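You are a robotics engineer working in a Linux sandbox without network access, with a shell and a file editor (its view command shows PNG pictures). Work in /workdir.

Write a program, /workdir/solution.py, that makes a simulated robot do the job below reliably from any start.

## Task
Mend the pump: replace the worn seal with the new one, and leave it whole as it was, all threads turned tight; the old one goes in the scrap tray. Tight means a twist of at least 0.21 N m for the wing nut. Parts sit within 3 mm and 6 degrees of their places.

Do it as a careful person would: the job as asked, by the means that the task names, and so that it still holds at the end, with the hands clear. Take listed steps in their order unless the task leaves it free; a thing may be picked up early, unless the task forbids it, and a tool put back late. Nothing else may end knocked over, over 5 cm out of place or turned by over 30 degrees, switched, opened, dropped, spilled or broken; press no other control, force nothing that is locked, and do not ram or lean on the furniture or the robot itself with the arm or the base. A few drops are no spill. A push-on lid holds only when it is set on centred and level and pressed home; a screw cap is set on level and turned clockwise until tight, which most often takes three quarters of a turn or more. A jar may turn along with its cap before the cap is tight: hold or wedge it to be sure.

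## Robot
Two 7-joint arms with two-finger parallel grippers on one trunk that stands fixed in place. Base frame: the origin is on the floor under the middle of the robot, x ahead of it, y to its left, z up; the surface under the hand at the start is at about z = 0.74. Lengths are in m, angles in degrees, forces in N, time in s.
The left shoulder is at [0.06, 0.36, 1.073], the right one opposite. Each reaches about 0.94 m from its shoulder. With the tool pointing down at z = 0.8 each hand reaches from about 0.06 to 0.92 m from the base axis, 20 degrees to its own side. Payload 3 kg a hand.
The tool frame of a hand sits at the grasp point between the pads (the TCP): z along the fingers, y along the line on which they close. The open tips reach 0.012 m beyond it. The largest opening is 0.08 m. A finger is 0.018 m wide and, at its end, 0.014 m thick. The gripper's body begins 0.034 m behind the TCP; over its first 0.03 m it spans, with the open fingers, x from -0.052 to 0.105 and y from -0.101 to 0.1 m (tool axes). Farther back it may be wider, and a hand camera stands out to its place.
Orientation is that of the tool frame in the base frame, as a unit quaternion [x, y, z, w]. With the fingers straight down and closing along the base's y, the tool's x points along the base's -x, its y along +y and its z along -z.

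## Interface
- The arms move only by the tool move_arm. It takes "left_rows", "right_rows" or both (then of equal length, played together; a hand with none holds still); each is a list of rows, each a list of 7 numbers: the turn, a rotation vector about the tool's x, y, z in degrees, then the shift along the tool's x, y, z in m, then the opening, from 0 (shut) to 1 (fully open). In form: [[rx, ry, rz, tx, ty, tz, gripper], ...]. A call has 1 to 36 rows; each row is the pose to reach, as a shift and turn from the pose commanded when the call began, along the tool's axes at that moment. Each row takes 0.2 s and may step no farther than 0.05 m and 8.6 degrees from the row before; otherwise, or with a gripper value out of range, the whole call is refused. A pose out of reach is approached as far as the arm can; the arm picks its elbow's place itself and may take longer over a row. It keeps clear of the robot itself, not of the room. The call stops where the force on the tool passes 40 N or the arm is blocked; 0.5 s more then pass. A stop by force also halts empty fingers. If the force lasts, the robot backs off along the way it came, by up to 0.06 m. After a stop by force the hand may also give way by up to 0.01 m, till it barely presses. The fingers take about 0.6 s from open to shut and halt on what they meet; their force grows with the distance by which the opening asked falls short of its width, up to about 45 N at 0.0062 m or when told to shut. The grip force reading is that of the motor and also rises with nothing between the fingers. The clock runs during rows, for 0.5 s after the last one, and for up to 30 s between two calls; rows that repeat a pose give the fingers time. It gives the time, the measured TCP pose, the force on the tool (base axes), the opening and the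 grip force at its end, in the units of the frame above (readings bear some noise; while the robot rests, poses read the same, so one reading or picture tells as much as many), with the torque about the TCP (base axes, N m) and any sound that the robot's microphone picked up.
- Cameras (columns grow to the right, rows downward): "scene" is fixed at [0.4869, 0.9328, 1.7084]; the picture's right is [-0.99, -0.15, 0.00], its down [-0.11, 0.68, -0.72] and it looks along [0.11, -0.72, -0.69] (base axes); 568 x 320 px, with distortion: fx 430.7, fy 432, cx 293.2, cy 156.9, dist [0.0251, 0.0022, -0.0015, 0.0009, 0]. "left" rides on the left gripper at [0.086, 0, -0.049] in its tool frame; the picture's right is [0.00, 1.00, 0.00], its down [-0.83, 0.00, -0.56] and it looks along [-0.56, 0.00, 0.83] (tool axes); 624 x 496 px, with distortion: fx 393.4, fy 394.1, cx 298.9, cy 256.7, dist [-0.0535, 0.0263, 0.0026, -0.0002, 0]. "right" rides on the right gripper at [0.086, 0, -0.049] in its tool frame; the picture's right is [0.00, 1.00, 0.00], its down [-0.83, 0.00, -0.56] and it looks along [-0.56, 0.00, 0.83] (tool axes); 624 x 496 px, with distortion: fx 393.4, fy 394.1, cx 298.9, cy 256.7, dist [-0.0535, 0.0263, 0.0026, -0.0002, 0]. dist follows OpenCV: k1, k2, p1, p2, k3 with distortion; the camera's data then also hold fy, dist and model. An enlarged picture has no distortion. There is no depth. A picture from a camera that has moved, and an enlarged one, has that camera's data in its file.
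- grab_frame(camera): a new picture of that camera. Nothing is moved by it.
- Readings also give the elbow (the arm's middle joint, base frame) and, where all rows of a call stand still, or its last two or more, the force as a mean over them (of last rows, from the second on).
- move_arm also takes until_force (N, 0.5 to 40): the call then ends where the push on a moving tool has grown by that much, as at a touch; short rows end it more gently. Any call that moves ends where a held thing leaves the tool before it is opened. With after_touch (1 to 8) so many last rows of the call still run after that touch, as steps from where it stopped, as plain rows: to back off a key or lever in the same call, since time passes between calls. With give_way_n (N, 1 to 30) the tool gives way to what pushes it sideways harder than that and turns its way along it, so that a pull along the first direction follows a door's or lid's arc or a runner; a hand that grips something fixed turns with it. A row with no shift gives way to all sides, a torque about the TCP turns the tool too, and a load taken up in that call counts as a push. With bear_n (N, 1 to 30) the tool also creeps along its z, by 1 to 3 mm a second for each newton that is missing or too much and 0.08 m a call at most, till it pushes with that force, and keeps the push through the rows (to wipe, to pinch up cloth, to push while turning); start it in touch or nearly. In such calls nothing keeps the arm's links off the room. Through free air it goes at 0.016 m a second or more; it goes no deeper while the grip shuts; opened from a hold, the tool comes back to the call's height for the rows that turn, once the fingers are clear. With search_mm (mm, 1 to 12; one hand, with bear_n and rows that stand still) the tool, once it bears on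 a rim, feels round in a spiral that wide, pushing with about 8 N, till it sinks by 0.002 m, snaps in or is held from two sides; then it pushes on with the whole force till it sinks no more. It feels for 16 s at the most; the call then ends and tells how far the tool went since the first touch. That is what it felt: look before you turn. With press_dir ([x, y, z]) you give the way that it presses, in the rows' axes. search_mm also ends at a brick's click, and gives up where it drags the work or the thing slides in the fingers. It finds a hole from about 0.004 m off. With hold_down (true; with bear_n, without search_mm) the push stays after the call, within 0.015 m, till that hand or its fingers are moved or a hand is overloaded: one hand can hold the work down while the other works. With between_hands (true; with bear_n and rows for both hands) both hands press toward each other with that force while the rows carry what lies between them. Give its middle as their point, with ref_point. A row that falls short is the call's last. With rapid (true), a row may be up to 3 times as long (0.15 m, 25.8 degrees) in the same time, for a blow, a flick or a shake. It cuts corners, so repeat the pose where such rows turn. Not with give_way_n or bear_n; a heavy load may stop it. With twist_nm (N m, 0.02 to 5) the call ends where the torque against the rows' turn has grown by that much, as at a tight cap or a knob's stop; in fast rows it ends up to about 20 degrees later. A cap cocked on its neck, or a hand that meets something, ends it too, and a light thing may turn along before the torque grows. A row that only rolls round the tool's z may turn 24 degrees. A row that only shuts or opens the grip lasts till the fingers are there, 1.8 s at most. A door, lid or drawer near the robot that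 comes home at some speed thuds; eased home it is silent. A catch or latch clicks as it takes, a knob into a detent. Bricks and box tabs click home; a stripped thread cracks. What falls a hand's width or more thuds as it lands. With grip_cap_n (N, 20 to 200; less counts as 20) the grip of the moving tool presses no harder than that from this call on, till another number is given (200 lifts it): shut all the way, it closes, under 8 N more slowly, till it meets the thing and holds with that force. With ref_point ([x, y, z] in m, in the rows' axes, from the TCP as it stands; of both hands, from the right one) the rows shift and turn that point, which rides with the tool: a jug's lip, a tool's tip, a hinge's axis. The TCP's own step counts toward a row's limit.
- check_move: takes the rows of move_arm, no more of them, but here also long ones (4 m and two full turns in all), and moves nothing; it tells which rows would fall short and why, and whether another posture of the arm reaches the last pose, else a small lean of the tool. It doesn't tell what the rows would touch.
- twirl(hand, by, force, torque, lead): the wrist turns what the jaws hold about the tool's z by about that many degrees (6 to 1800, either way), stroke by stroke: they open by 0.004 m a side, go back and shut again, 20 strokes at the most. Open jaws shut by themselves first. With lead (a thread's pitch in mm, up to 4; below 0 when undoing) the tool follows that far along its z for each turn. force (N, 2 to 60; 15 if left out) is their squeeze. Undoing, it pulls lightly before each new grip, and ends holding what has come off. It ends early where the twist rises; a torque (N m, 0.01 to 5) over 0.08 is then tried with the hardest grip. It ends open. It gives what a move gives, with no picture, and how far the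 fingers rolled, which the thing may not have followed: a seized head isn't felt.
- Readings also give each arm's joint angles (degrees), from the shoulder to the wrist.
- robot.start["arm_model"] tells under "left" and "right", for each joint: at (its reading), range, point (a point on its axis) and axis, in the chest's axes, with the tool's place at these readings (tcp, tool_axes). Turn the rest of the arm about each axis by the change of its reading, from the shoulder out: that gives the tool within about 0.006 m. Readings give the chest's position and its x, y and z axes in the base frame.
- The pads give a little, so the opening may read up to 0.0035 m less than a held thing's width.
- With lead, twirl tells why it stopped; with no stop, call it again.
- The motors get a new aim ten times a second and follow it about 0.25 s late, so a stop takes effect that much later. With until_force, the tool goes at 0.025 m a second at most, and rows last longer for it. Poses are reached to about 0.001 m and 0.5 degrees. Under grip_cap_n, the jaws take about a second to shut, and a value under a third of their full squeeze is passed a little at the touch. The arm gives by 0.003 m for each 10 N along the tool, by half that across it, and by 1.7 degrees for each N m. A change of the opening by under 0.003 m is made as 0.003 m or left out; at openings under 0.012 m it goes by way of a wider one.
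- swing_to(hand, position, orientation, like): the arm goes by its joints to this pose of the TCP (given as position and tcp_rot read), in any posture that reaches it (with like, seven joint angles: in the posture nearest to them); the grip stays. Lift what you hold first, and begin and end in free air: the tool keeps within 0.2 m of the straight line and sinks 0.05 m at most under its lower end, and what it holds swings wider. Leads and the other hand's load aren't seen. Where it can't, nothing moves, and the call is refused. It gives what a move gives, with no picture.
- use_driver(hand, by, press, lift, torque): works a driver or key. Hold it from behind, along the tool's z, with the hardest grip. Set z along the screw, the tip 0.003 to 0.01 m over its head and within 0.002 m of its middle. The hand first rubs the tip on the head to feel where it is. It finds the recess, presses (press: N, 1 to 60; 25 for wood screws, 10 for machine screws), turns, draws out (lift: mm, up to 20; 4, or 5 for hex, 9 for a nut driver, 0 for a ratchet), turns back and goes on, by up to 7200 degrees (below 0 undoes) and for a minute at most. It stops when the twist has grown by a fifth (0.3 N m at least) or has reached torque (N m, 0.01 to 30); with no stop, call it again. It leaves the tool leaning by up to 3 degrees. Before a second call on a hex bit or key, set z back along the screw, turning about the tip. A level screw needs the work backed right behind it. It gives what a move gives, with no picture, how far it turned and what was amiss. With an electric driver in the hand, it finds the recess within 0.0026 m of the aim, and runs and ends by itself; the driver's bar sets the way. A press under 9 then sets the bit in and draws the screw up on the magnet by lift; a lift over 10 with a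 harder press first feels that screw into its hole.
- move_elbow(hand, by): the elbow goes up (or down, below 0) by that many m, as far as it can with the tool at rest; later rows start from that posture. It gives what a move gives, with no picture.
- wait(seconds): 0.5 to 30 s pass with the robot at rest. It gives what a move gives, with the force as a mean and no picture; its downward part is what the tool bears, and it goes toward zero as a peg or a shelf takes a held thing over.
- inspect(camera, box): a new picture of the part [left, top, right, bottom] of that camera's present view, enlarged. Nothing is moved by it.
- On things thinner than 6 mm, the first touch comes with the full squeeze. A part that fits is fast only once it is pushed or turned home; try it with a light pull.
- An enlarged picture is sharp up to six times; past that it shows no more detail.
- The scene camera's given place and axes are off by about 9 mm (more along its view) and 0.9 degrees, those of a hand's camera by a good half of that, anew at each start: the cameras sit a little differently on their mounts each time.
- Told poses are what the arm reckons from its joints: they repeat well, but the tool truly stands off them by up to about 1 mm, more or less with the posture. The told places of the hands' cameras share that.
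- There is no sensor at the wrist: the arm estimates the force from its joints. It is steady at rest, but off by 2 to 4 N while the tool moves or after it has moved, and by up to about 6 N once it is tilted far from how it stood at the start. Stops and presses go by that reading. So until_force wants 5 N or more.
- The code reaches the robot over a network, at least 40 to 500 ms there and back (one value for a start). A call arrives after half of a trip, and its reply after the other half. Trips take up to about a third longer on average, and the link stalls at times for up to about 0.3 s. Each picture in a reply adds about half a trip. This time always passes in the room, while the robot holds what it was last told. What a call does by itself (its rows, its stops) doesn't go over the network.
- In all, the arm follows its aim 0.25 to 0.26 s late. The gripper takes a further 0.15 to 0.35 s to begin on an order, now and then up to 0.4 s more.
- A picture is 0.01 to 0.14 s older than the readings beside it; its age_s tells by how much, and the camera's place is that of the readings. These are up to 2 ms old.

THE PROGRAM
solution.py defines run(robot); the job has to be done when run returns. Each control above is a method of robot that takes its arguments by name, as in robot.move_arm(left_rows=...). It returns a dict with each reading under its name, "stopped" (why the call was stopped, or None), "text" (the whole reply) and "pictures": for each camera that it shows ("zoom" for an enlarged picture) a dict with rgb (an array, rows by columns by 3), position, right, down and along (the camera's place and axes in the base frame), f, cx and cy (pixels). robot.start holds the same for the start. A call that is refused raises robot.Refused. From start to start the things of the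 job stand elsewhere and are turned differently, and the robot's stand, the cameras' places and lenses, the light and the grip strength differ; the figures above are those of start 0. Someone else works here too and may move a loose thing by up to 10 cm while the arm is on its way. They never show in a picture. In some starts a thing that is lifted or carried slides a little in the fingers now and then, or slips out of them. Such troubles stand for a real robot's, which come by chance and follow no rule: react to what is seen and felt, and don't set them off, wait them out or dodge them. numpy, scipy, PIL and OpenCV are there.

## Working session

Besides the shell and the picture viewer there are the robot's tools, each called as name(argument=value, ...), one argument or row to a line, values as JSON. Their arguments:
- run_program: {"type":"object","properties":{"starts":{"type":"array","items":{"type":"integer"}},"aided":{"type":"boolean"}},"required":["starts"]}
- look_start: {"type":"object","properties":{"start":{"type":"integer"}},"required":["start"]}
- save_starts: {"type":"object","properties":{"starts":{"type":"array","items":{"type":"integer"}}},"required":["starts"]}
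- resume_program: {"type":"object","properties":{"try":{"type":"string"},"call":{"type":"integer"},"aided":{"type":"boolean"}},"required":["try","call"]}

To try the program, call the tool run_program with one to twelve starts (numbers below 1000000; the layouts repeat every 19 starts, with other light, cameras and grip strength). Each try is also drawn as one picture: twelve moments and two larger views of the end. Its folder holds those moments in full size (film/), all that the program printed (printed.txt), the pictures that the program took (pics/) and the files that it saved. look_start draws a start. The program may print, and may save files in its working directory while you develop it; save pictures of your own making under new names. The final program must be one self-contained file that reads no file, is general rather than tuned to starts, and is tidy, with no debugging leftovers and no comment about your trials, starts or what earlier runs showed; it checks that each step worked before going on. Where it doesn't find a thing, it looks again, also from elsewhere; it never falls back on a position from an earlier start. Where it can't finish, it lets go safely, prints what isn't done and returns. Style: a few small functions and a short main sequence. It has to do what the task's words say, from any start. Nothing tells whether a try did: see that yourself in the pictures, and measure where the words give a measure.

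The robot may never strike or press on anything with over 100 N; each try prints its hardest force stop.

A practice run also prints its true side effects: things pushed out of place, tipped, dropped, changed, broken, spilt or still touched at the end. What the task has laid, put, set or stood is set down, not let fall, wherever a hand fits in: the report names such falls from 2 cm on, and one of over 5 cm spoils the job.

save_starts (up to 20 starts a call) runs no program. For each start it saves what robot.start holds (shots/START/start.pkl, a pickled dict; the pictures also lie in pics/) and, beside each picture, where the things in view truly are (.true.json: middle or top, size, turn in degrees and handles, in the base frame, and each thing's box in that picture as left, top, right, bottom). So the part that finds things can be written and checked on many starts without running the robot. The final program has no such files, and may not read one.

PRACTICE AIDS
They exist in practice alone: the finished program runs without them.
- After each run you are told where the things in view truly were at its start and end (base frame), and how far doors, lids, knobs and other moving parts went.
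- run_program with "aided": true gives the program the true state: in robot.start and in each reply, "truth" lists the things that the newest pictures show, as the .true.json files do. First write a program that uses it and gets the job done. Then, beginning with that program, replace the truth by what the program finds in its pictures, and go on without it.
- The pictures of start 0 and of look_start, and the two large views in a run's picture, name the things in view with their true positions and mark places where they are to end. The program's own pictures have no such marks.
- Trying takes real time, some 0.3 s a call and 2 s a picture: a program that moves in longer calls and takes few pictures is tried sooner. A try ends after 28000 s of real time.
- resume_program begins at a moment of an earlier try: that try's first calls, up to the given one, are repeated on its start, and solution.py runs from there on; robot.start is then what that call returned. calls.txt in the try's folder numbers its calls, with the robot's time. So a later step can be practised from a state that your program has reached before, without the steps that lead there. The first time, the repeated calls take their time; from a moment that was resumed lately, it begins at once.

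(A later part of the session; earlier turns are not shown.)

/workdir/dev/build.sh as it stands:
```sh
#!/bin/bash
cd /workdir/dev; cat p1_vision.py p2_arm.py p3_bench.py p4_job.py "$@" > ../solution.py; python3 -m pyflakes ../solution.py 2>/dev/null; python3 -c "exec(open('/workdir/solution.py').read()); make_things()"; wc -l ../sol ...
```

```bash
cd /workdir/dev; cat p4_job.py
```

```text
# Getting to know the bench

def find_pump(bench):
    left, pump = bench.left, replace(bench.pump, shape=WHOLE_PUMP, symmetry=90, pose=upright(0.65, 0.1, bench.height))
    for x, y in ((0.38, 0.3), (0.38, 0.0), (0.54, 0.1)):
        bench.travel(left, np.array([x, y, 1.1, 0, 0, 0]))
        bench.views.insert(0, left.look())
    bench.wood = np.median(bench.views[0].log, axis=(0, 1))
    for view in bench.views:
        score, pose = search(view, pump, 0.35, bench.wood)
        if score > 0.33:
            return replace(pump, pose=pose)
    raise Lost('the pump is nowhere to be seen')


def feel_height(left, pump):
    """The height of the bench, from a touch on the top of the pump."""
    top = np.array([*carry(pump.pose, (0, 0, max(pump.shape.tops) + TIP)), 0, 0, 20])
    left.go(shifted(top, z=0.012), opening=0.022)
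    if left.lower(shifted(top, z=-0.015), 5):
        raise Trouble('the top of the pump cannot be felt')
    height = left.read('position')[2] - TIP - max(pump.shape.tops)
    left.go(shifted(top, z=0.05))
    return height


def calibrate_left(bench, pump):
    """Fit the pump's pose and the left camera's mount to pictures of the pump from all round."""
    left, views = bench.left, []
    for x, y, z, yaw in ((-0.06, -0.13, 0.32, 0), (-0.06, 0.13, 0.32, 0), (-0.03, 0.03, 0.2, 70), (-0.04, 0, 0.2, 0),
                         (0, -0.03, 0.2, -80), (0, 0, 0.21, -170), (0, 0, 0.16, -110), (0, 0, 0.16, 20)):
        left.move([*(pump.pose[:3, 3] + (x, y, z)), 0, 0, yaw])
        views.append(left.look(pump.middle, 0.2 if z > 0.3 else 0.09))
    pump.pose = triangulate(views, pump, 0.025, 0.004, (0, 1, 5), calibrate=True)
    pump.pose = max((pump.pose @ upright(yaw=turn) for turn in range(0, 360, 90)),
                    key=lambda pose: agreement(views, replace(pump, pose=pose)))
    pump.pose[2, 3] = bench.height = feel_height(left, pump)
    pump.pose = triangulate(views, pump, 0.025, 0.004, (0, 1, 5), calibrate=True)
    if agreement(views, pump) < 0.45:
        raise Trouble('the pictures do not show the pump clearly')
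    bench.views += views[:2]
    for each in (left, *bench.views):
        each.mount = views[0].mount


def calibrate_right(bench, pump):
    views = []
    for x, y, yaw in ((-0.05, -0.17, 80), (-0.14, -0.1, 50), (-0.14, -0.1, 15)):
        bench.travel(bench.right, np.array([*(pump.pose[:3, 3] + (x, y, 0.22)), 0, 0, yaw]))
        views.append(bench.right.look(pump.middle, 0.11))
    triangulate(views, pump, 0.025, 0.004, (), calibrate=True)
    bench.right.mount = views[0].mount


def survey(bench):
    pump = find_pump(bench)
    calibrate_left(bench, pump)
    bench.pump.pose = pump.pose
    for part in bench.things.values():
        if part.seat is not None and part.name != 'new seal':
            part.pose = bench.seat(part)
    for name, ahead in (('leaflet', 0.15), ('tray', 0), ('new seal', 0)):
        thing = bench.things[name]
        thing.pose = upright(*pump.pose[:3, 3] + (ahead, 0, 0))
        for view in bench.views:
            view.blockers = [*map(replace, bench.others(thing)), *view.blockers[-2:]]
        seen, pose = max((spot(view, thing, 0.33, bench.wood) for view in bench.views[:1] + bench.views[3:]),
                         key=lambda find: find[0])
        if seen > SEEN:
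            thing.pose = pose
        else:
            hunt(bench, thing)
    calibrate_right(bench, pump)


# Taking the pump apart

def over(part, yaw, height=0.0):
    """The aim at which a part is gripped from straight above, or one that much higher."""
    return np.array([*carry(part.pose, (0, 0, part.grip + height)), 0, 0, yaw])


def wing_yaw(nut, least):
    """The yaw, from the least one on, at which the fingers lie along a nut's wings."""
    return least + (yaw_of(nut.pose) - least) % 180


def seated(bench, part):
    """Whether the left camera shows a part at its place in the pump."""
    seat = bench.seat(part)
    part.pose = seat @ upright(yaw=yaw_of(between(seat, part.pose)))
    return bench.sight(bench.left, part, 0.004) and np.linalg.norm(part.pose[:3, 3] - seat[:3, 3]) < 0.002


def stroke_end(nut):
    """The higher yaw of a nut's strokes: there the fingers open past the casing's neck, not against it."""
    outward = np.degrees(np.arctan2(nut.seat[1, 3], nut.seat[0, 3]))
    return np.clip((outward + 60) % 180 - 60, -20, 80)


def stroke(start, yaw):
    """Steps that turn a nut to a yaw and follow its thread."""
    end = shifted(start, z=PITCH * (yaw - start[5]) / 360, yaw=yaw - start[5])
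    return [(aim, 0) for aim in line(start, end, turn=22.5)]


def regrip(start, yaw, gap):
    """Steps that let go of a nut, swing back over its wings and shut on it again at another yaw."""
    end = shifted(start, yaw=yaw - start[5])
    swing = [shifted(start, z=0.018), *line(shifted(start, z=0.018), shifted(end, z=0.018), turn=22.5)]
    return [(start, 0)] + [(aim, gap) for aim in (start, *swing, swing[-1], end, end)] + [(end, 0)]


def comes_along(arm, steps):
    """Run steps and then pull a little. Tells whether the hand rose, or what it holds is fast."""
    pulled = shifted(steps[-1][0], z=0.0045)
    if not arm.play(steps + [(pulled, 0)]):
        raise Trouble(f'the {arm.load.name} jams: {arm.reply["stopped"]}')
    return arm.read('position')[2] > pulled[2] - 0.0015


def unscrew(bench, nut):
    left, end, seat = bench.left, stroke_end(nut), bench.seat(nut)
    bench.travel(left, over(nut, wing_yaw(nut, end - 200), HOVER), nut.opening)
    bench.sight(left, nut)
    take(bench, nut, left, over(nut, wing_yaw(nut, end - 200)), nut.opening)
    steps = [(shifted(left.aim, *(seat[:2, 3] - left.aim[:2])), 0)]
    for _ in range(20):
        steps += stroke(steps[-1][0], end)
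        if steps[-1][0][2] < seat[2, 3] + nut.grip + THREAD - 0.0005:
            left.play(steps)
        elif comes_along(left, steps):
            return
        steps = regrip(steps[-1][0], end - 180, nut.opening)
    left.let_go(nut)
    raise Trouble(f'the {nut.name} does not come off')


def lift(bench, height):
    """Draw the left hand's load up its shaft or studs, till its foot is at a height over the bench."""
    left, part = bench.left, bench.left.load
    if not left.move(shifted(left.aim, z=bench.height + height + part.grip - left.aim[2]), step=0.004):
        left.let_go(part)
        raise Trouble(f'the {part.name} is stuck')


def pull_off(bench, part):
    take(bench, part, bench.left, over(part, -20), part.opening)
    lift(bench, 0.1)


def prise_off(bench, impeller):
    """Lift the impeller off the shaft's hexagon, and rock it till the seal that clings under it lets go."""
    left = bench.left
    seals = [seal for seal in bench.others() if seal.shape is SEAL and bench.on_pump(seal)]
    take(bench, impeller, left, over(impeller, -20), impeller.opening)
    for angle in (12, 14, 16):
        lift(bench, 0.084)
        pivot = upright(z=impeller.grip - 0.003)
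        rocks = [pivot @ frame(turn=(turn, 0, 0)) @ np.linalg.inv(pivot) for turn in (angle, -angle)]
        left.move(*(left.aim_for(tool_pose(left.aim) @ rock) for rock in rocks), left.aim, turn=4)
        lift(bench, 0.103)
        if all(seated(bench, seal) for seal in seals):
            return
    lift(bench, 0.064)
    left.let_go(impeller)
    raise Trouble('the seal does not let go of the impeller')


def remove(bench, part):
    """Get a part off the pump and onto the bench."""
    if bench.on_pump(part):
        {NUT: unscrew, IMPELLER: prise_off}.get(part.shape, pull_off)(bench, part)
        park(bench, bench.left, bench.left)
    elif not bench.stands(part) or bench.pump.distance(part.middle) < 0.03 + part.shape.radius:
        park(bench, pick(bench, part, bench.left)[0], bench.left)


def in_tray(tray, thing):
    return np.all(np.abs(carry(np.linalg.inv(tray.pose), thing.middle)) < (0.044, 0.033, 0.02))


def scrap(bench, seal):
    tray = bench.things['tray']
    if in_tray(tray, seal):
        return
    arm = bench.left if bench.left.reaches(np.array([*tray.middle + (0.02, 0, 0), 0, 0, 0])) else bench.right
    if bench.on_pump(seal):
        pull_off(bench, seal)
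        if arm is bench.right:
            park(bench, bench.left, arm)
    if not arm.load:
        fetch(bench, arm, seal, squarely=False)
    set_down(bench, arm, carry(tray.pose, sorted(grid(0.015, 0.015) + (0, 0, 0.004), key=np.linalg.norm)), tray)
    if not bench.sight(arm, tray, 0.015):
        hunt(bench, tray)
    if not in_tray(tray, seal):
        raise Trouble(f'the {seal.name} is not in the tray')


# Putting it together

def seating(bench, part, yaw):
    """The aim, as near to a yaw as the part allows, at which the left hand holds it on its seat."""
    aims = [bench.left.aim_for(bench.seat(part) @ upright(yaw=turn) @ np.linalg.inv(bench.left.hold))
            for turn in range(0, 360, {IMPELLER: 60, COVER: 360}.get(part.shape, 1))]
    return min(aims, key=lambda aim: abs(aim[5] - yaw))


def bring(bench, part, height, yaw=-20):
    """Fetch a part and hold it over its seat, its foot at a height over the bench. Gives the aim that seats it."""
    left = bench.left
    if bench.on_pump(part):
        remove(bench, part)
    fetch(bench, left, part)
    bench.travel(left, shifted(seating(bench, part, yaw), z=height - part.seat[2, 3]))
    left.check_hold()
    aim = seating(bench, part, yaw)
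    left.settle(shifted(aim, z=height - part.seat[2, 3]))
    return aim


def leave(bench, part):
    """Let go of a part in the pump, and see that it sits at its place."""
    part.pose = bench.left.pose() @ bench.left.hold
    bench.left.let_go(part)
    if not seated(bench, part):
        raise Trouble(f'the {part.name} is not in its place')


def slide_on(bench, part):
    """Lower a part onto its seat. Where it catches on an edge, try a little to each side."""
    left = bench.left
    aim = bring(bench, part, 0.101)
    for x, y, _ in ((0, 0, 0), *ring(0.0008, 0, sides=5)):
        left.move(shifted(aim, x, y, left.aim[2] - aim[2] + 0.001))
        left.lower(shifted(aim, x, y, -0.001), 14)
        if left.read('position')[2] < aim[2] + 0.005:
            return leave(bench, part)
    raise Trouble(f'the {part.name} does not go home')


def press_on(bench, part):
    left = bench.left
    aim = bring(bench, part, 0.101)
    left.lower(aim, 10)
    for depth in np.arange(0.006, 0.022, 0.0015):
        if not left.move(shifted(aim, z=-depth), step=0.002) or left.reply.get('heard'):
            break
    if comes_along(left, [(aim, 0)]):
        raise Trouble(f'the {part.name} does not go home')
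    left.move(aim)
    leave(bench, part)


def run_down(left, nut, steps, bottom):
    """Turn a nut stroke by stroke till the twist rises near the bottom of its thread, or twice in one stroke."""
    for _ in range(16):
        start, end = steps[-1][0], steps[-1][0][5]
        left.play(regrip(start, end + 180, nut.opening))
        steps = stroke(left.aim, end)
        if not left.play(steps, twist_nm=0.35):
            if steps[-1][0][2] < bottom or not left.play(stroke(left.aim, end), twist_nm=0.35):
                return


def tighten(bench, nut):
    """Take a nut by its wings and turn it till the twist is well over what is asked, or prises the fingers apart."""
    left = bench.left
    for _ in range(3):
        aim = over(nut, wing_yaw(nut, -100), 0.009)
        left.settle(backed(aim, 0.02))
        left.lower(aim)
        prised, tight = left.grip(0) + 0.0012, False
        enough = max(0, left.read('wrist_torque')[2]) + TIGHT
        while left.aim[5] > -195 and not tight:
            left.move(shifted(left.aim, yaw=-5))
            tight = left.read('wrist_torque')[2] > enough or left.read('finger_gap') > prised
        nut.pose = bench.seat(nut) @ upright(yaw=left.aim[5])
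        left.let_go(nut)
        if tight and seated(bench, nut):
            return
    raise Trouble(f'the {nut.name} does not get tight')


def screw_on(bench, nut):
    left = bench.left
    home = bring(bench, nut, 0.098, stroke_end(nut))
    start = shifted(home, z=THREAD - 0.0002)
    left.lower(start, 10)
    steps = stroke(start, start[5] - 180)
    if comes_along(left, steps):
        raise Trouble(f'the {nut.name} does not take the thread')
    run_down(left, nut, steps, home[2] + 0.0005)
    leave(bench, nut)
    tighten(bench, nut)


# The job

def persist(step, bench, part):
    """Do a step. After a trouble put down what is held, look for the part and begin the step again."""
    for attempt in range(10):
        try:
            for arm in (bench.left, bench.right):
                if arm.load:
                    park(bench, arm, bench.left)
            if attempt:
                hunt(bench, part)
            return step(bench, part)
        except Lost:
            raise
        except Trouble as trouble:
            print('Trying again:', trouble)
    raise Trouble(f'too many troubles with the {part.name}')


def withdraw(bench):
    """Put down whatever is still held, and take both hands away."""
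    for arm in (bench.left, bench.right):
        with suppress(Trouble):
            if arm.load:
                park(bench, arm, arm)
        with suppress(Trouble):
            if arm.load:
                arm.lower(shifted(arm.aim, z=bench.height - arm.aim[2]))
                arm.let_go(arm.load)
        with suppress(Trouble):
            bench.travel(arm, arm.home)


NUTS = ['wing nut 1', 'wing nut 2', 'wing nut 3']
STEPS = [*((remove, name) for name in (*NUTS, 'casing', 'retainer', 'impeller')), (scrap, 'worn seal'),
         (slide_on, 'new seal'), (slide_on, 'impeller'), (press_on, 'retainer'), (slide_on, 'casing'),
         *((screw_on, name) for name in reversed(NUTS))]


def run(robot):
    bench, steps = Bench(robot), list(STEPS)
    try:
        survey(bench)
        while steps:
            step, name = steps[0]
            persist(step, bench, bench.things[name])
            steps.pop(0)
        print('The pump is mended and the worn seal is in the tray.')
    except Trouble as trouble:
        print(f'Stopped because {trouble}. Not done:', '; '.join(f'{step.__name__} {name}' for step, name in steps))
    withdraw(bench)
```

```bash
cd /workdir/dev; cat p9_log.py; cat inj.py; ls ../runs | tail -12; df -h /workdir | tail -1
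```

```text
# ---- development log, not part of the final program
np.set_printoptions(precision=4, suppress=True, linewidth=200)
import sys as _sys
_N = [0]
_print = print
_LOG = []
def print(*a, **k):
    if not _LOG: _LOG.append(open('log.txt', 'w'))
    _print(*a, **k, file=_LOG[0], flush=True)
    if not str(a[0]).startswith(' '): _print('%d' % _N[0], *a, **k)
import pickle as _pk
REPLAY = None
def _read(path):
    out = []
    with open(path + '/log.pkl', 'rb') as f:
        try:
            while True: out.append(_pk.load(f))
        except EOFError: return out
class _Tape:
    def __init__(self, robot):
        self.robot, self.Refused, self.out = robot, robot.Refused, open('log.pkl', 'wb')
        self.old = _read('/workdir/runs/' + REPLAY[0])[:REPLAY[1] + 1] if REPLAY else []
        self.start = self.call('start', {})
    def call(self, name, k):
        if self.old:
            n0, k0, r = self.old.pop(0)
            if n0 != name: raise SystemExit('replay diverges at %d: %s vs %s' % (_N[0] + 1, n0, name))
            for key in k:
                if key.endswith('rows') and (np.shape(k[key]) != np.shape(k0.get(key)) or np.abs((np.array(k[key]) - k0[key]) * [1, 1, 1, 1000, 1000, 1000, 10]).max() > 0.3): print('  !! replay differs at', _N[0] + 1)
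            r = {**r, 'pictures': {c: {**p, 'rgb': cv2.imdecode(p['rgb'], 1)} for c, p in r.get('pictures', {}).items()}}
        else:
            r = self.robot.start if name == 'start' else getattr(self.robot, name)(**k)
        _pk.dump((name, k, {**r, 'pictures': {c: {**p, 'rgb': cv2.imencode('.png', np.asarray(p['rgb']))[1]} for c, p in (r.get('pictures') or {}).items()}}), self.out); self.out.flush()
        return r
    def __getattr__(self, name): return lambda **k: self.call(name, k)
INJECT = {}
_RNG = []
def _inject(robot, k):
    """Open the fingers in the middle of a carry, as a stand-in for a slip."""
    f = _sys._getframe(2)
    while f and f.f_code.co_name != 'travel': f = f.f_back
    if not f or not f.f_locals['arm'].load: return None
    arm = f.f_locals['arm']; name = arm.load.name.rstrip(' 123')
    if not _RNG: _RNG.append(np.random.default_rng(int(np.asarray(robot.start['pictures']['left']['rgb'])[::7, ::7].sum())))
    rng = _RNG[0]; key = arm.side + '_rows'; rows = [list(r) for r in k[key]]
    p, left = INJECT.get(name, (0, 0))
    if rng.random() >= p or left == 0 or len(rows) < 7: return None
    INJECT[name] = (p, left - 1)
    at = int(rng.integers(0, len(rows) - 4)); rows = rows[:at + 5]
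    for row in rows[at:]: row[6] = (arm.load.width + 0.007) / 0.08
    r = robot.move_arm(**{key: rows}); _N[0] += 1
    print('inject %s at row %d of %d' % (arm.load.name, at, len(k[key])), np.round(r[arm.side + '_position'], 3), r.get('heard') or '')
    r = robot.move_arm(**{key: [[0, 0, 0, 0, 0, 0, 0]] * 2})
    return {**r, 'stopped': 'injected'}
class _Proxy:
    def __init__(self, robot): self.robot = _Tape(robot); self.start, self.Refused = self.robot.start, robot.Refused
    def move_arm(self, **k):
        r = _inject(self.robot, k) or self.robot.move_arm(**k); _N[0] += 1
        s = 'left' if 'left_rows' in k else 'right'; f = _sys._getframe(2); names = []
        while f and len(names) < 2:
            if f.f_code.co_name not in ('play', 'move', 'go', 'call', '<genexpr>'): names.append(f.f_code.co_name)
            f = f.f_back
        q = Rotation.from_quat(r[s + '_tcp_rot']).as_matrix(); P = np.eye(4); P[:3, :3] = q
        print('  %d %.0fs %s %s n%d' % (_N[0], r['clock'], s[0], '<'.join(names), len(k[s + '_rows'])), np.array(r[s + '_position']), aim_of(P, -60 if s == 'left' else 60)[3:].round(1), 'F', r[s + '_wrist_force'], 'Tz', r[s + '_wrist_torque'][2], 'gap', r[s + '_finger_gap'], r.get('heard') or '', (r['stopped'] or '')[:110])
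        return r
    def swing_to(self, **k):
        r = self.robot.swing_to(**k); _N[0] += 1
        print('  %d swing err' % _N[0], ((np.array(r[k['hand'] + '_position']) - k['position']) * 1000).round(1), r['stopped'] or '')
        return r
    def check_move(self, **k):
        r = self.robot.check_move(**k); _N[0] += 1
        bad = [r[key] for key in r if key.endswith('would fall short') and r[key]]
        if bad: print('  %d check_move' % _N[0], str(bad)[:150])
        return r
    def inspect(self, **k):
        r = self.robot.inspect(**k); _N[0] += 1
        _TRUTH['t'] = r.get('truth') or []
        return r
def _p(pose): return '%s yaw %.1f tilt %.0f' % (pose[:3, 3], yaw_of(pose), tilt_of(pose))
_spot = spot
def spot(view, thing, span, *a):
    r = _spot(view, thing, span, *a)
    print('    %d spot %s span %.3f agree %.2f' % (_N[0], thing.name, span, r[0]), _p(r[1]), 'moved', ((r[1][:3, 3] - thing.pose[:3, 3]) * 1000).round(1), _T(thing.name, r[1]))
    return r
_tri = triangulate
def triangulate(views, thing, span, reach, free, calibrate=False):
    p = _tri(views, thing, span, reach, free, calibrate)
    print('    %d' % _N[0], 'calib' if calibrate else 'confirm ' + thing.name, _p(p), *(('mount', views[0].mount[:3, 3] * 1000, turn_of(views[0].mount)) if calibrate else ()), np.round([v.agreement(thing.shape, p) for v in views], 2), '' if calibrate else _T(thing.name, p))
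    return p
_scan = scan
def scan(bench, arm, thing, span, askew):
    n = _N[0]; r = _scan(bench, arm, thing, span, askew)
    print('    %d scan %s span %.2f %s tiles %d:' % (_N[0], thing.name, span, 'askew' * askew, _N[0] - n - 1), *('%.2f %s;' % (v.agreement(f.shape, f.pose), _p(f.pose)) for f, v in r))
    return r
_hunt = hunt
def hunt(bench, thing):
    n = _N[0]; print('  %d hunt %s from' % (n, thing.name), _p(thing.pose)); _hunt(bench, thing)
    print('found %s' % thing.name, (thing.middle * 1000).round(), 'tilt %.0f' % tilt_of(thing.pose), 'in %d calls' % (_N[0] - n), _T(thing.name, thing.pose))
_TRUTH = {}
_refine = refine
def refine(view, thing, pose, free):
    r = _refine(view, thing, pose, free)
    if free == (1, 2): print('    %d held %s agree %.2f' % (_N[0], thing.name, r[0]), _p(r[1]), _T(thing.name, _TRUTH['tool']))
    return r
_ch = Arm.check_hold
def _check_hold(self):
    _TRUTH['tool'] = self.pose(); h = self.hold; _ch(self); d = between(h, self.hold)
    print('    %d hold changed' % _N[0], (d[:3, 3] * 1000).round(2), 'yaw %.1f' % yaw_of(d))
Arm.check_hold = _check_hold
def _T(name, pose):
    c = [t for t in _TRUTH.get('t', []) if 'centre' in t and name.rstrip(' 123') in t['name'] and not (name == 'impeller' and 'retainer' in t['name'])]
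    if not c: return ''
    t = min(c, key=lambda t: np.linalg.norm(t['centre'] - pose[:3, 3]))
    return 'TRUE %s yaw %s tilt %s' % (t['centre'], t.get('yaw'), t.get('tilt'))
_cg = choose_grasp
def choose_grasp(bench, thing, first):
    r = _cg(bench, thing, first)
    print('    %d grasp %s' % (_N[0], thing.name), _p(thing.pose), r[0].side, r[1], 'opening %.4f' % r[2])
    return r
_run = run
def run(robot):
    _run(_Proxy(robot))
INJECT = {'wing nut': (.25, 2), 'casing': (.3, 1), 'retainer': (.5, 2), 'impeller': (.4, 1), 'worn seal': (.6, 2), 'new seal': (.6, 2)}
042_start409
042_start410
042_start411
043_start11
043_start12
043_start412
043_start414
043_start7
043_start8
044_start12
045_start12
046_start412
/dev/vda        252G   13G   69G  16% /
```

```bash
cd /workdir/dev; ./build.sh p9_log.py; cat p[1-4]*.py | awk 'length>120'
```

```text
1401 ../solution.py
```

run_program(
  starts=[420,421,422,423,424,425,426,427,428,429,430,431],
  aided=true,
)

```text
start 420: the program ran to its end; ended at 948 s after 398 calls; force stops 0; side effects: none; picture: runs/047_start420/film.png
truly, at the start (base frame, m): new seal middle [0.735, 0.166, 0.747], turned -3.0 degrees; three eared casing middle [0.626, 0.21, 0.823], turned -90.0 degrees; wing nut middle [0.676, 0.21, 0.826], turned -90.0 degrees; wing nut middle [0.603, 0.256, 0.826], turned -90.0 degrees; wing nut middle [0.603, 0.164, 0.826], turned -90.0 degrees; scrap top [0.685, -0.04, 0.744], turned -90.0 degrees; scrap tray middle [0.685, -0.04, 0.751], turned -90.0 degrees
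truly, at the end (base frame, m): three eared casing middle [0.626, 0.21, 0.823], turned -89.0 degrees; wing nut middle [0.676, 0.21, 0.826], turned -37.0 degrees; wing nut middle [0.603, 0.256, 0.826], turned 31.0 degrees; wing nut middle [0.603, 0.164, 0.826], turned 25.0 degrees; worn seal middle [0.687, -0.041, 0.751], turned -84.0 degrees; scrap top [0.685, -0.04, 0.744], turned -90.0 degrees
396 The pump is mended and the worn seal is in the tray.

start 421: the program ran to its end; ended at 998 s after 406 calls; force stops 1, the hardest at 40 N; side effects: none; picture: runs/047_start421/film.png
truly, at the start (base frame, m): new seal middle [0.814, 0.094, 0.747], turned 124.0 degrees; three eared casing middle [0.676, 0.11, 0.823], turned -90.0 degrees; wing nut middle [0.726, 0.11, 0.826], turned -90.0 degrees; wing nut middle [0.653, 0.156, 0.826], turned -90.0 degrees; wing nut middle [0.653, 0.064, 0.826], turned -90.0 degrees; scrap top [0.57, -0.021, 0.744], turned -33.0 degrees; scrap tray middle [0.57, -0.021, 0.751], turned -33.0 degrees; leaflet middle [0.957, -0.015, 0.873], turned -94.0 degrees
truly, at the end (base frame, m): new seal middle [0.675, 0.109, 0.796], turned 75.0 degrees; three eared casing middle [0.676, 0.11, 0.823], turned -89.0 degrees; wing nut middle [0.726, 0.11, 0.826], turned -21.0 degrees; wing nut middle [0.653, 0.156, 0.826], turned 17.0 degrees; wing nut middle [0.653, 0.064, 0.826], turned 18.0 degrees; worn seal middle [0.571, -0.021, 0.751], turned -86.0 degrees; scrap top [0.57, -0.021, 0.744], turned -33.0 degrees
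404 The pump is mended and the worn seal is in the tray.

start 422: the program ran to its end; ended at 1161 s after 422 calls; force stops 0; side effects: none; picture: runs/047_start422/film.png
truly, at the start (base frame, m): new seal middle [0.691, -0.028, 0.747], turned 32.0 degrees; three eared casing middle [0.676, 0.16, 0.823], turned -90.0 degrees; impeller retainer middle [0.675, 0.16, 0.828], turned -90.0 degrees; wing nut middle [0.726, 0.16, 0.826], turned -90.0 degrees; wing nut middle [0.653, 0.206, 0.826], turned -90.0 degrees; wing nut middle [0.653, 0.114, 0.826], turned -90.0 degrees; scrap top [0.548, 0.119, 0.744], turned 92.0 degrees; scrap tray middle [0.548, 0.119, 0.751], turned 92.0 degrees
truly, at the end (base frame, m): new seal middle [0.675, 0.16, 0.796], turned 27.0 degrees; three eared casing middle [0.676, 0.16, 0.823], turned -90.0 degrees; impeller retainer middle [0.675, 0.16, 0.828], turned -92.0 degrees; wing nut middle [0.726, 0.16, 0.826], turned -34.0 degrees; wing nut middle [0.653, 0.206, 0.826], turned 43.0 degrees; wing nut middle [0.653, 0.114, 0.826], turned 38.0 degrees; worn seal middle [0.548, 0.117, 0.751], turned -86.0 degrees; scrap top [0.548, 0.119, 0.744], turned 92.0 degrees
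111 Trying again: the wing nut 3 left the fingers
124 found wing nut 3 [653. 342. 748.] tilt 0 in 13 calls TRUE [0.653, 0.342, 0.748] yaw -20.0 tilt 0
197 Trying again: the impeller is not where it was
217 found impeller [367. 220. 748.] tilt 0 in 20 calls TRUE [0.367, 0.219, 0.749] yaw -97.0 tilt 0
420 The pump is mended and the worn seal is in the tray.

start 423: the program ran to its end; ended at 1098 s after 402 calls; force stops 0; side effects: none; picture: runs/047_start423/film.png
truly, at the start (base frame, m): new seal middle [0.511, 0.159, 0.747], turned 53.0 degrees; three eared casing middle [0.626, 0.21, 0.823], turned -90.0 degrees; wing nut middle [0.676, 0.21, 0.826], turned -90.0 degrees; wing nut middle [0.603, 0.256, 0.826], turned -90.0 degrees; wing nut middle [0.603, 0.164, 0.826], turned -90.0 degrees; scrap top [0.62, -0.009, 0.744], turned 46.0 degrees; scrap tray middle [0.62, -0.009, 0.751], turned 46.0 degrees
truly, at the end (base frame, m): new seal middle [0.625, 0.21, 0.796], turned 48.0 degrees; three eared casing middle [0.626, 0.21, 0.823], turned -89.0 degrees; wing nut middle [0.676, 0.21, 0.826], turned -46.0 degrees; wing nut middle [0.603, 0.256, 0.826], turned 35.0 degrees; wing nut middle [0.603, 0.164, 0.826], turned 8.0 degrees; worn seal middle [0.622, -0.006, 0.751], turned -87.0 degrees; scrap top [0.62, -0.009, 0.744], turned 46.0 degrees
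400 The pump is mended and the worn seal is in the tray.

start 424: the program ran to its end; ended at 1050 s after 395 calls; force stops 0; side effects: none; picture: runs/047_start424/film.png
truly, at the start (base frame, m): new seal middle [0.67, 0.148, 0.747], turned -25.0 degrees; three eared casing middle [0.626, 0.06, 0.823], turned -90.0 degrees; wing nut middle [0.676, 0.06, 0.826], turned -90.0 degrees; wing nut middle [0.603, 0.106, 0.826], turned -90.0 degrees; wing nut middle [0.603, 0.014, 0.826], turned -90.0 degrees; scrap top [0.602, -0.1, 0.744], turned -124.0 degrees; scrap tray middle [0.602, -0.1, 0.751], turned -124.0 degrees; leaflet middle [0.876, -0.073, 0.873], turned -80.0 degrees
truly, at the end (base frame, m): new seal middle [0.625, 0.06, 0.796], turned 45.0 degrees; three eared casing middle [0.626, 0.06, 0.823], turned -90.0 degrees; wing nut middle [0.676, 0.06, 0.826], turned -33.0 degrees; wing nut middle [0.603, 0.106, 0.826], turned 32.0 degrees; wing nut middle [0.603, 0.014, 0.826], turned 33.0 degrees; worn seal middle [0.602, -0.098, 0.751], turned -123.0 degrees; scrap top [0.602, -0.1, 0.744], turned -124.0 degrees
393 The pump is mended and the worn seal is in the tray.

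start 425: the program ran to its end; ended at 983 s after 407 calls; force stops 0; side effects: none; picture: runs/047_start425/film.png
truly, at the start (base frame, m): new seal middle [0.772, 0.233, 0.747], turned 15.0 degrees; three eared casing middle [0.726, 0.11, 0.823], turned -90.0 degrees; wing nut middle [0.776, 0.11, 0.826], turned -90.0 degrees; wing nut middle [0.703, 0.156, 0.826], turned -90.0 degrees; wing nut middle [0.703, 0.064, 0.826], turned -90.0 degrees; scrap top [0.785, -0.14, 0.744], turned -90.0 degrees
truly, at the end (base frame, m): new seal middle [0.725, 0.11, 0.796], turned 70.0 degrees; three eared casing middle [0.726, 0.11, 0.823], turned -89.0 degrees; wing nut middle [0.776, 0.11, 0.826], turned -27.0 degrees; wing nut middle [0.703, 0.156, 0.826], turned 36.0 degrees; wing nut middle [0.703, 0.064, 0.826], turned 20.0 degrees; worn seal middle [0.787, -0.139, 0.751], turned -75.0 degrees; scrap top [0.785, -0.14, 0.744], turned -90.0 degrees
405 The pump is mended and the worn seal is in the tray.

start 426: the program ran to its end; ended at 978 s after 409 calls; force stops 0; side effects: none; picture: runs/047_start426/film.png
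truly, at the start (base frame, m): new seal middle [0.677, -0.128, 0.747], turned 56.0 degrees; three eared casing middle [0.726, 0.01, 0.823], turned -90.0 degrees; wing nut middle [0.776, 0.01, 0.826], turned -90.0 degrees; wing nut middle [0.703, 0.056, 0.826], turned -90.0 degrees; wing nut middle [0.703, -0.036, 0.826], turned -90.0 degrees; scrap top [0.785, -0.24, 0.744], turned -90.0 degrees
truly, at the end (base frame, m): new seal middle [0.725, 0.01, 0.796], turned 20.0 degrees; three eared casing middle [0.726, 0.01, 0.823], turned -90.0 degrees; wing nut middle [0.776, 0.01, 0.826], turned -43.0 degrees; wing nut middle [0.703, 0.056, 0.826], turned 42.0 degrees; wing nut middle [0.703, -0.036, 0.826], turned 29.0 degrees; worn seal middle [0.787, -0.239, 0.751], turned -84.0 degrees; scrap top [0.785, -0.24, 0.744], turned -90.0 degrees
407 The pump is mended and the worn seal is in the tray.

start 427: the program ran to its end; ended at 1082 s after 392 calls; force stops 1, the hardest at 40 N; side effects: none; picture: runs/047_start427/film.png
truly, at the start (base frame, m): new seal middle [0.667, 0.271, 0.747], turned -58.0 degrees; three eared casing middle [0.626, 0.11, 0.823], turned -90.0 degrees; impeller retainer middle [0.625, 0.11, 0.828], turned -90.0 degrees; wing nut middle [0.676, 0.11, 0.826], turned -90.0 degrees; wing nut middle [0.603, 0.156, 0.826], turned -90.0 degrees; wing nut middle [0.603, 0.064, 0.826], turned -90.0 degrees; scrap top [0.613, -0.048, 0.744], turned 125.0 degrees; scrap tray middle [0.613, -0.048, 0.751], turned 125.0 degrees; leaflet middle [0.888, -0.016, 0.873], turned -93.0 degrees
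truly, at the end (base frame, m): new seal middle [0.625, 0.11, 0.796], turned -62.0 degrees; three eared casing middle [0.626, 0.11, 0.823], turned -89.0 degrees; impeller retainer middle [0.625, 0.11, 0.828], turned -94.0 degrees; wing nut middle [0.676, 0.11, 0.826], turned -28.0 degrees; wing nut middle [0.603, 0.156, 0.826], turned 40.0 degrees; wing nut middle [0.603, 0.064, 0.826], turned 35.0 degrees; worn seal middle [0.614, -0.044, 0.751], turned -109.0 degrees; scrap top [0.613, -0.048, 0.744], turned 125.0 degrees
390 The pump is mended and the worn seal is in the tray.

start 428: the program ran to its end; ended at 965 s after 409 calls; force stops 0; side effects: none; picture: runs/047_start428/film.png
truly, at the start (base frame, m): new seal middle [0.543, -0.045, 0.747], turned 39.0 degrees; three eared casing middle [0.726, 0.06, 0.823], turned -90.0 degrees; impeller retainer middle [0.725, 0.06, 0.828], turned -90.0 degrees; wing nut middle [0.776, 0.06, 0.826], turned -90.0 degrees; wing nut middle [0.703, 0.106, 0.826], turned -90.0 degrees; wing nut middle [0.703, 0.014, 0.826], turned -90.0 degrees; scrap top [0.749, -0.166, 0.744], turned 164.0 degrees; scrap tray middle [0.749, -0.166, 0.751], turned 164.0 degrees
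truly, at the end (base frame, m): new seal middle [0.725, 0.06, 0.796], turned 35.0 degrees; three eared casing middle [0.726, 0.06, 0.823], turned -90.0 degrees; impeller retainer middle [0.725, 0.06, 0.828], turned -93.0 degrees; wing nut middle [0.776, 0.06, 0.826], turned -34.0 degrees; wing nut middle [0.703, 0.106, 0.826], turned 47.0 degrees; wing nut middle [0.703, 0.014, 0.826], turned 28.0 degrees; worn seal middle [0.749, -0.165, 0.751], turned -85.0 degrees; scrap top [0.749, -0.166, 0.744], turned 164.0 degrees
407 The pump is mended and the worn seal is in the tray.

start 429: the program ran to its end; ended at 1029 s after 397 calls; force stops 0; side effects: none; picture: runs/047_start429/film.png
truly, at the start (base frame, m): new seal middle [0.657, 0.157, 0.747], turned 103.0 degrees; three eared casing middle [0.726, 0.01, 0.823], turned -90.0 degrees; impeller retainer middle [0.725, 0.01, 0.828], turned -90.0 degrees; wing nut middle [0.776, 0.01, 0.826], turned -90.0 degrees; wing nut middle [0.703, 0.056, 0.826], turned -90.0 degrees; wing nut middle [0.703, -0.036, 0.826], turned -90.0 degrees; scrap top [0.601, -0.11, 0.744], turned -14.0 degrees; scrap tray middle [0.601, -0.11, 0.751], turned -14.0 degrees
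truly, at the end (base frame, m): new seal middle [0.725, 0.01, 0.796], turned 90.0 degrees; three eared casing middle [0.726, 0.009, 0.823], turned -89.0 degrees; impeller retainer middle [0.725, 0.01, 0.828], turned -91.0 degrees; wing nut middle [0.776, 0.01, 0.826], turned -45.0 degrees; wing nut middle [0.703, 0.056, 0.826], turned 32.0 degrees; wing nut middle [0.703, -0.036, 0.826], turned 29.0 degrees; worn seal middle [0.599, -0.109, 0.751], turned -86.0 degrees; scrap top [0.601, -0.11, 0.744], turned -14.0 degrees
395 The pump is mended and the worn seal is in the tray.

start 430: the program ran to its end; ended at 1083 s after 471 calls; force stops 0; side effects: none; picture: runs/047_start430/film.png
truly, at the start (base frame, m): new seal middle [0.655, -0.117, 0.747], turned -174.0 degrees; three eared casing middle [0.676, 0.01, 0.823], turned -90.0 degrees; wing nut middle [0.726, 0.01, 0.826], turned -90.0 degrees; wing nut middle [0.653, 0.056, 0.826], turned -90.0 degrees; wing nut middle [0.653, -0.036, 0.826], turned -90.0 degrees; scrap top [0.735, -0.24, 0.744], turned -90.0 degrees
truly, at the end (base frame, m): new seal middle [0.675, 0.01, 0.796], turned -135.0 degrees; three eared casing middle [0.676, 0.01, 0.823], turned -90.0 degrees; wing nut middle [0.726, 0.01, 0.826], turned -31.0 degrees; wing nut middle [0.653, 0.056, 0.826], turned 42.0 degrees; wing nut middle [0.653, -0.036, 0.826], turned 26.0 degrees; worn seal middle [0.738, -0.238, 0.751], turned -85.0 degrees; scrap top [0.735, -0.24, 0.744], turned -90.0 degrees
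206 Trying again: the impeller left the fingers
235 found impeller [621. 117. 749.] tilt 0 in 29 calls TRUE [0.621, 0.117, 0.749] yaw -91.0 tilt 0
237 Trying again: the impeller is not where it was
260 found impeller [688. 129. 749.] tilt 0 in 23 calls TRUE [0.688, 0.129, 0.749] yaw -90.0 tilt 0
469 The pump is mended and the worn seal is in the tray.

start 431: the program ran to its end; ended at 1001 s after 415 calls; force stops 0; side effects: none; picture: runs/047_start431/film.png
truly, at the start (base frame, m): new seal middle [0.609, 0.214, 0.747], turned 60.0 degrees; three eared casing middle [0.626, 0.06, 0.823], turned -90.0 degrees; impeller retainer middle [0.625, 0.06, 0.828], turned -90.0 degrees; wing nut middle [0.676, 0.06, 0.826], turned -90.0 degrees; wing nut middle [0.603, 0.106, 0.826], turned -90.0 degrees; wing nut middle [0.603, 0.014, 0.826], turned -90.0 degrees; scrap top [0.685, -0.19, 0.744], turned -90.0 degrees; scrap tray middle [0.685, -0.19, 0.751], turned -90.0 degrees; leaflet middle [0.851, 0.148, 0.873], turned -82.0 degrees
truly, at the end (base frame, m): new seal middle [0.625, 0.06, 0.796], turned 75.0 degrees; three eared casing middle [0.626, 0.06, 0.823], turned -89.0 degrees; impeller retainer middle [0.625, 0.06, 0.828], turned -94.0 degrees; wing nut middle [0.676, 0.06, 0.826], turned -39.0 degrees; wing nut middle [0.603, 0.106, 0.826], turned 43.0 degrees; wing nut middle [0.603, 0.014, 0.826], turned 20.0 degrees; worn seal middle [0.686, -0.189, 0.751], turned -87.0 degrees; scrap top [0.685, -0.19, 0.744], turned -90.0 degrees
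413 The pump is mended and the worn seal is in the tray.
```

```bash
cd /workdir/runs; for s in 421 427; do echo == $s; grep -n -i -E "force|blocked" 047_start$s/log.txt | cut -c1-330 | head; done; echo; grep -n -B6 -A3 "left the fingers" 047_start430/log.txt | cut -c1-220; grep -n -B6 -A3 "left the fingers" 047_start422/log.txt | cut -c1-220
```

```text
== 421
15:  25 50s l lower<feel_height n10 [0.6749 0.1098 0.8663] [ 0.1  0.2 20. ] F [-1.3, 0.0, 0.2] Tz 0.01 gap 0.0218  stopped in row 6 (left hand): the force on the tool changed by as much as was asked; the commanded pose now li
16:  26 51s l lower<feel_height n6 [0.675  0.1096 0.8663] [-0.   0.1 20. ] F [-1.3, -0.1, -1.5] Tz 0.09 gap 0.0218  stopped in row 2 (left hand): the force on the tool changed by as much as was asked; the commanded pose now li
135:  137 441s l lower<set_down n8 [0.4351 0.109  0.7542] [  0.1  -0.2 -19.9] F [-1.1, 0.5, -1.2] Tz 0.19 gap 0.0165  stopped in row 8 (left hand): the force on the tool changed by as much as was asked; the commanded pose now li
196:  195 536s l grip<let_go n2 [0.6745 0.1096 0.8044] [  0.    0.2 -19.9] F [-0.6, 1.1, 0.3] Tz 0.09 gap 0.0343  stopped in row 1 (left hand): the force on the tool passed its limit at 40 N (the readings are from after the 
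230:  225 583s l lower<press_on n8 [0.6754 0.1097 0.8413] [  0.2  -0.  -19.7] F [-1.0, 0.4, 0.7] Tz 0.16 gap 0.0168  stopped in row 8 (left hand): the force on the tool changed by as much as was asked; the commanded pose now li
== 427
15:  25 57s l lower<feel_height n10 [0.6247 0.111  0.866 ] [-0.   0.2 20. ] F [-0.5, -1.2, 1.8] Tz 0.13 gap 0.022  stopped in row 6 (left hand): the force on the tool changed by as much as was asked; the commanded pose now li
16:  26 58s l lower<feel_height n6 [0.6246 0.1109 0.866 ] [-0.   0.2 20. ] F [-0.4, -1.0, 1.4] Tz 0.02 gap 0.022  stopped in row 2 (left hand): the force on the tool changed by as much as was asked; the commanded pose now li
56:  58 195s l lower<set_down n8 [0.4443 0.1512 0.7539] [  0.1  -0.1 -19.7] F [-1.4, -1.7, 1.9] Tz 0.05 gap 0.0112  stopped in row 8 (left hand): the force on the tool changed by as much as was asked; the commanded pose now li
182:  182 566s l lower<slide_on n19 [0.6244 0.1109 0.8052] [  0.    0.1 -20. ] F [-1.5, -2.6, 1.0] Tz 0.09 gap 0.0232  stopped in row 19 (left hand): the force on the tool passed its limit at 40 N (the readings are from after the
259:  251 692s l lower<screw_on n6 [0.6759 0.1108 0.8378] [-0.2  0.  -0.5] F [-1.2, -1.6, 0.8] Tz 0.09 gap 0.0112  stopped in row 6 (left hand): the force on the tool changed by as much as was asked; the commanded pose now li

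203-  201 548s l lower<take n9 [0.5759 0.2103 0.7616] [ -0.1   0.2 -15.9] F [-0.3, -1.2, 2.4] Tz 0.13 gap 0.0279  
204-  202 550s l grip<take n2 [0.5759 0.2103 0.7616] [ -0.1   0.2 -15.9] F [-0.4, -0.9, 2.5] Tz 0.15 gap 0.018  
205-  203 551s l pick<fetch n3 [0.5755 0.2103 0.7869] [ -0.1   0.2 -15.9] F [-1.9, -1.0, -0.4] Tz -0.2 gap 0.018  
206-  204 553s l travel<bring n15 [0.6308 0.0983 0.8596] [  0.1   0.2 -15.2] F [-1.3, 1.1, 1.0] Tz -0.08 gap 0.0  stopped in row 9 (left hand): the held thing left the tool; the commanded pose is now the measured one
207-  205 555s l grip<let_go n2 [0.6308 0.0978 0.8595] [  0.    0.2 -15.2] F [-1.5, 1.4, 0.9] Tz -0.03 gap 0.0291  
208-  206 556s l let_go<travel n3 [0.6312 0.0977 0.9092] [  0.    0.2 -15.2] F [-2.4, -1.8, 1.5] Tz -0.12 gap 0.0291  
209:Trying again: the impeller left the fingers
210-  206 hunt impeller from [0.6307 0.0984 0.8381] yaw -0.2 tilt 0
211-  207 558s l travel<lookout n6 [0.5563 0.0987 0.9904] [-0.1  0.  -0.3] F [-1.2, 0.4, 1.1] Tz -0.11 gap 0.08  
212-    233 scan impeller span 0.12  tiles 25: 0.61 [0.6218 0.1176 0.7403] yaw -1.4 tilt 0;
104-  106 405s l unscrew<remove n23 [0.7263 0.1601 0.8365] [ 0.  -0.1  0.2] F [0.6, -3.0, -0.3] Tz 0.0 gap 0.0112  
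105-  107 412s l unscrew<remove n23 [0.7259 0.16   0.8375] [-0.1  0.1  0. ] F [-1.4, -2.9, -0.7] Tz -0.17 gap 0.0112  
106-  108 418s l comes_along<unscrew n24 [0.7258 0.1599 0.8423] [-0.2 -0.1  0.1] F [-2.4, -1.9, -0.3] Tz -0.13 gap 0.0112  
107-  109 422s l travel<set_down n15 [0.6546 0.34   0.7745] [ -0.1   0.  -20. ] F [-2.2, -2.4, -1.0] Tz 0.09 gap 0.0  stopped in row 14 (left hand): the held thing left the tool; the commanded pose is now the measured on
108-  110 424s l grip<let_go n2 [0.6545 0.34   0.7744] [ -0.1   0.  -20. ] F [-1.2, -2.4, -0.6] Tz 0.06 gap 0.0158  
109-  111 426s l let_go<travel n3 [0.6545 0.3397 0.8246] [ -0.1   0.  -20. ] F [-1.8, -1.8, -2.0] Tz 0.01 gap 0.0158  
110:Trying again: the wing nut 3 left the fingers
111-  111 hunt wing nut 3 from [0.6546 0.34   0.7605] yaw 160.0 tilt 0
112-  112 428s l travel<lookout n8 [0.5797 0.3402 0.9901] [ 0.1 -0.1  0.1] F [-2.2, -2.1, -0.8] Tz -0.14 gap 0.0799  
113-    119 scan wing nut 3 span 0.12  tiles 6: 0.64 [0.6526 0.3422 0.7397] yaw 159.8 tilt 1;
```

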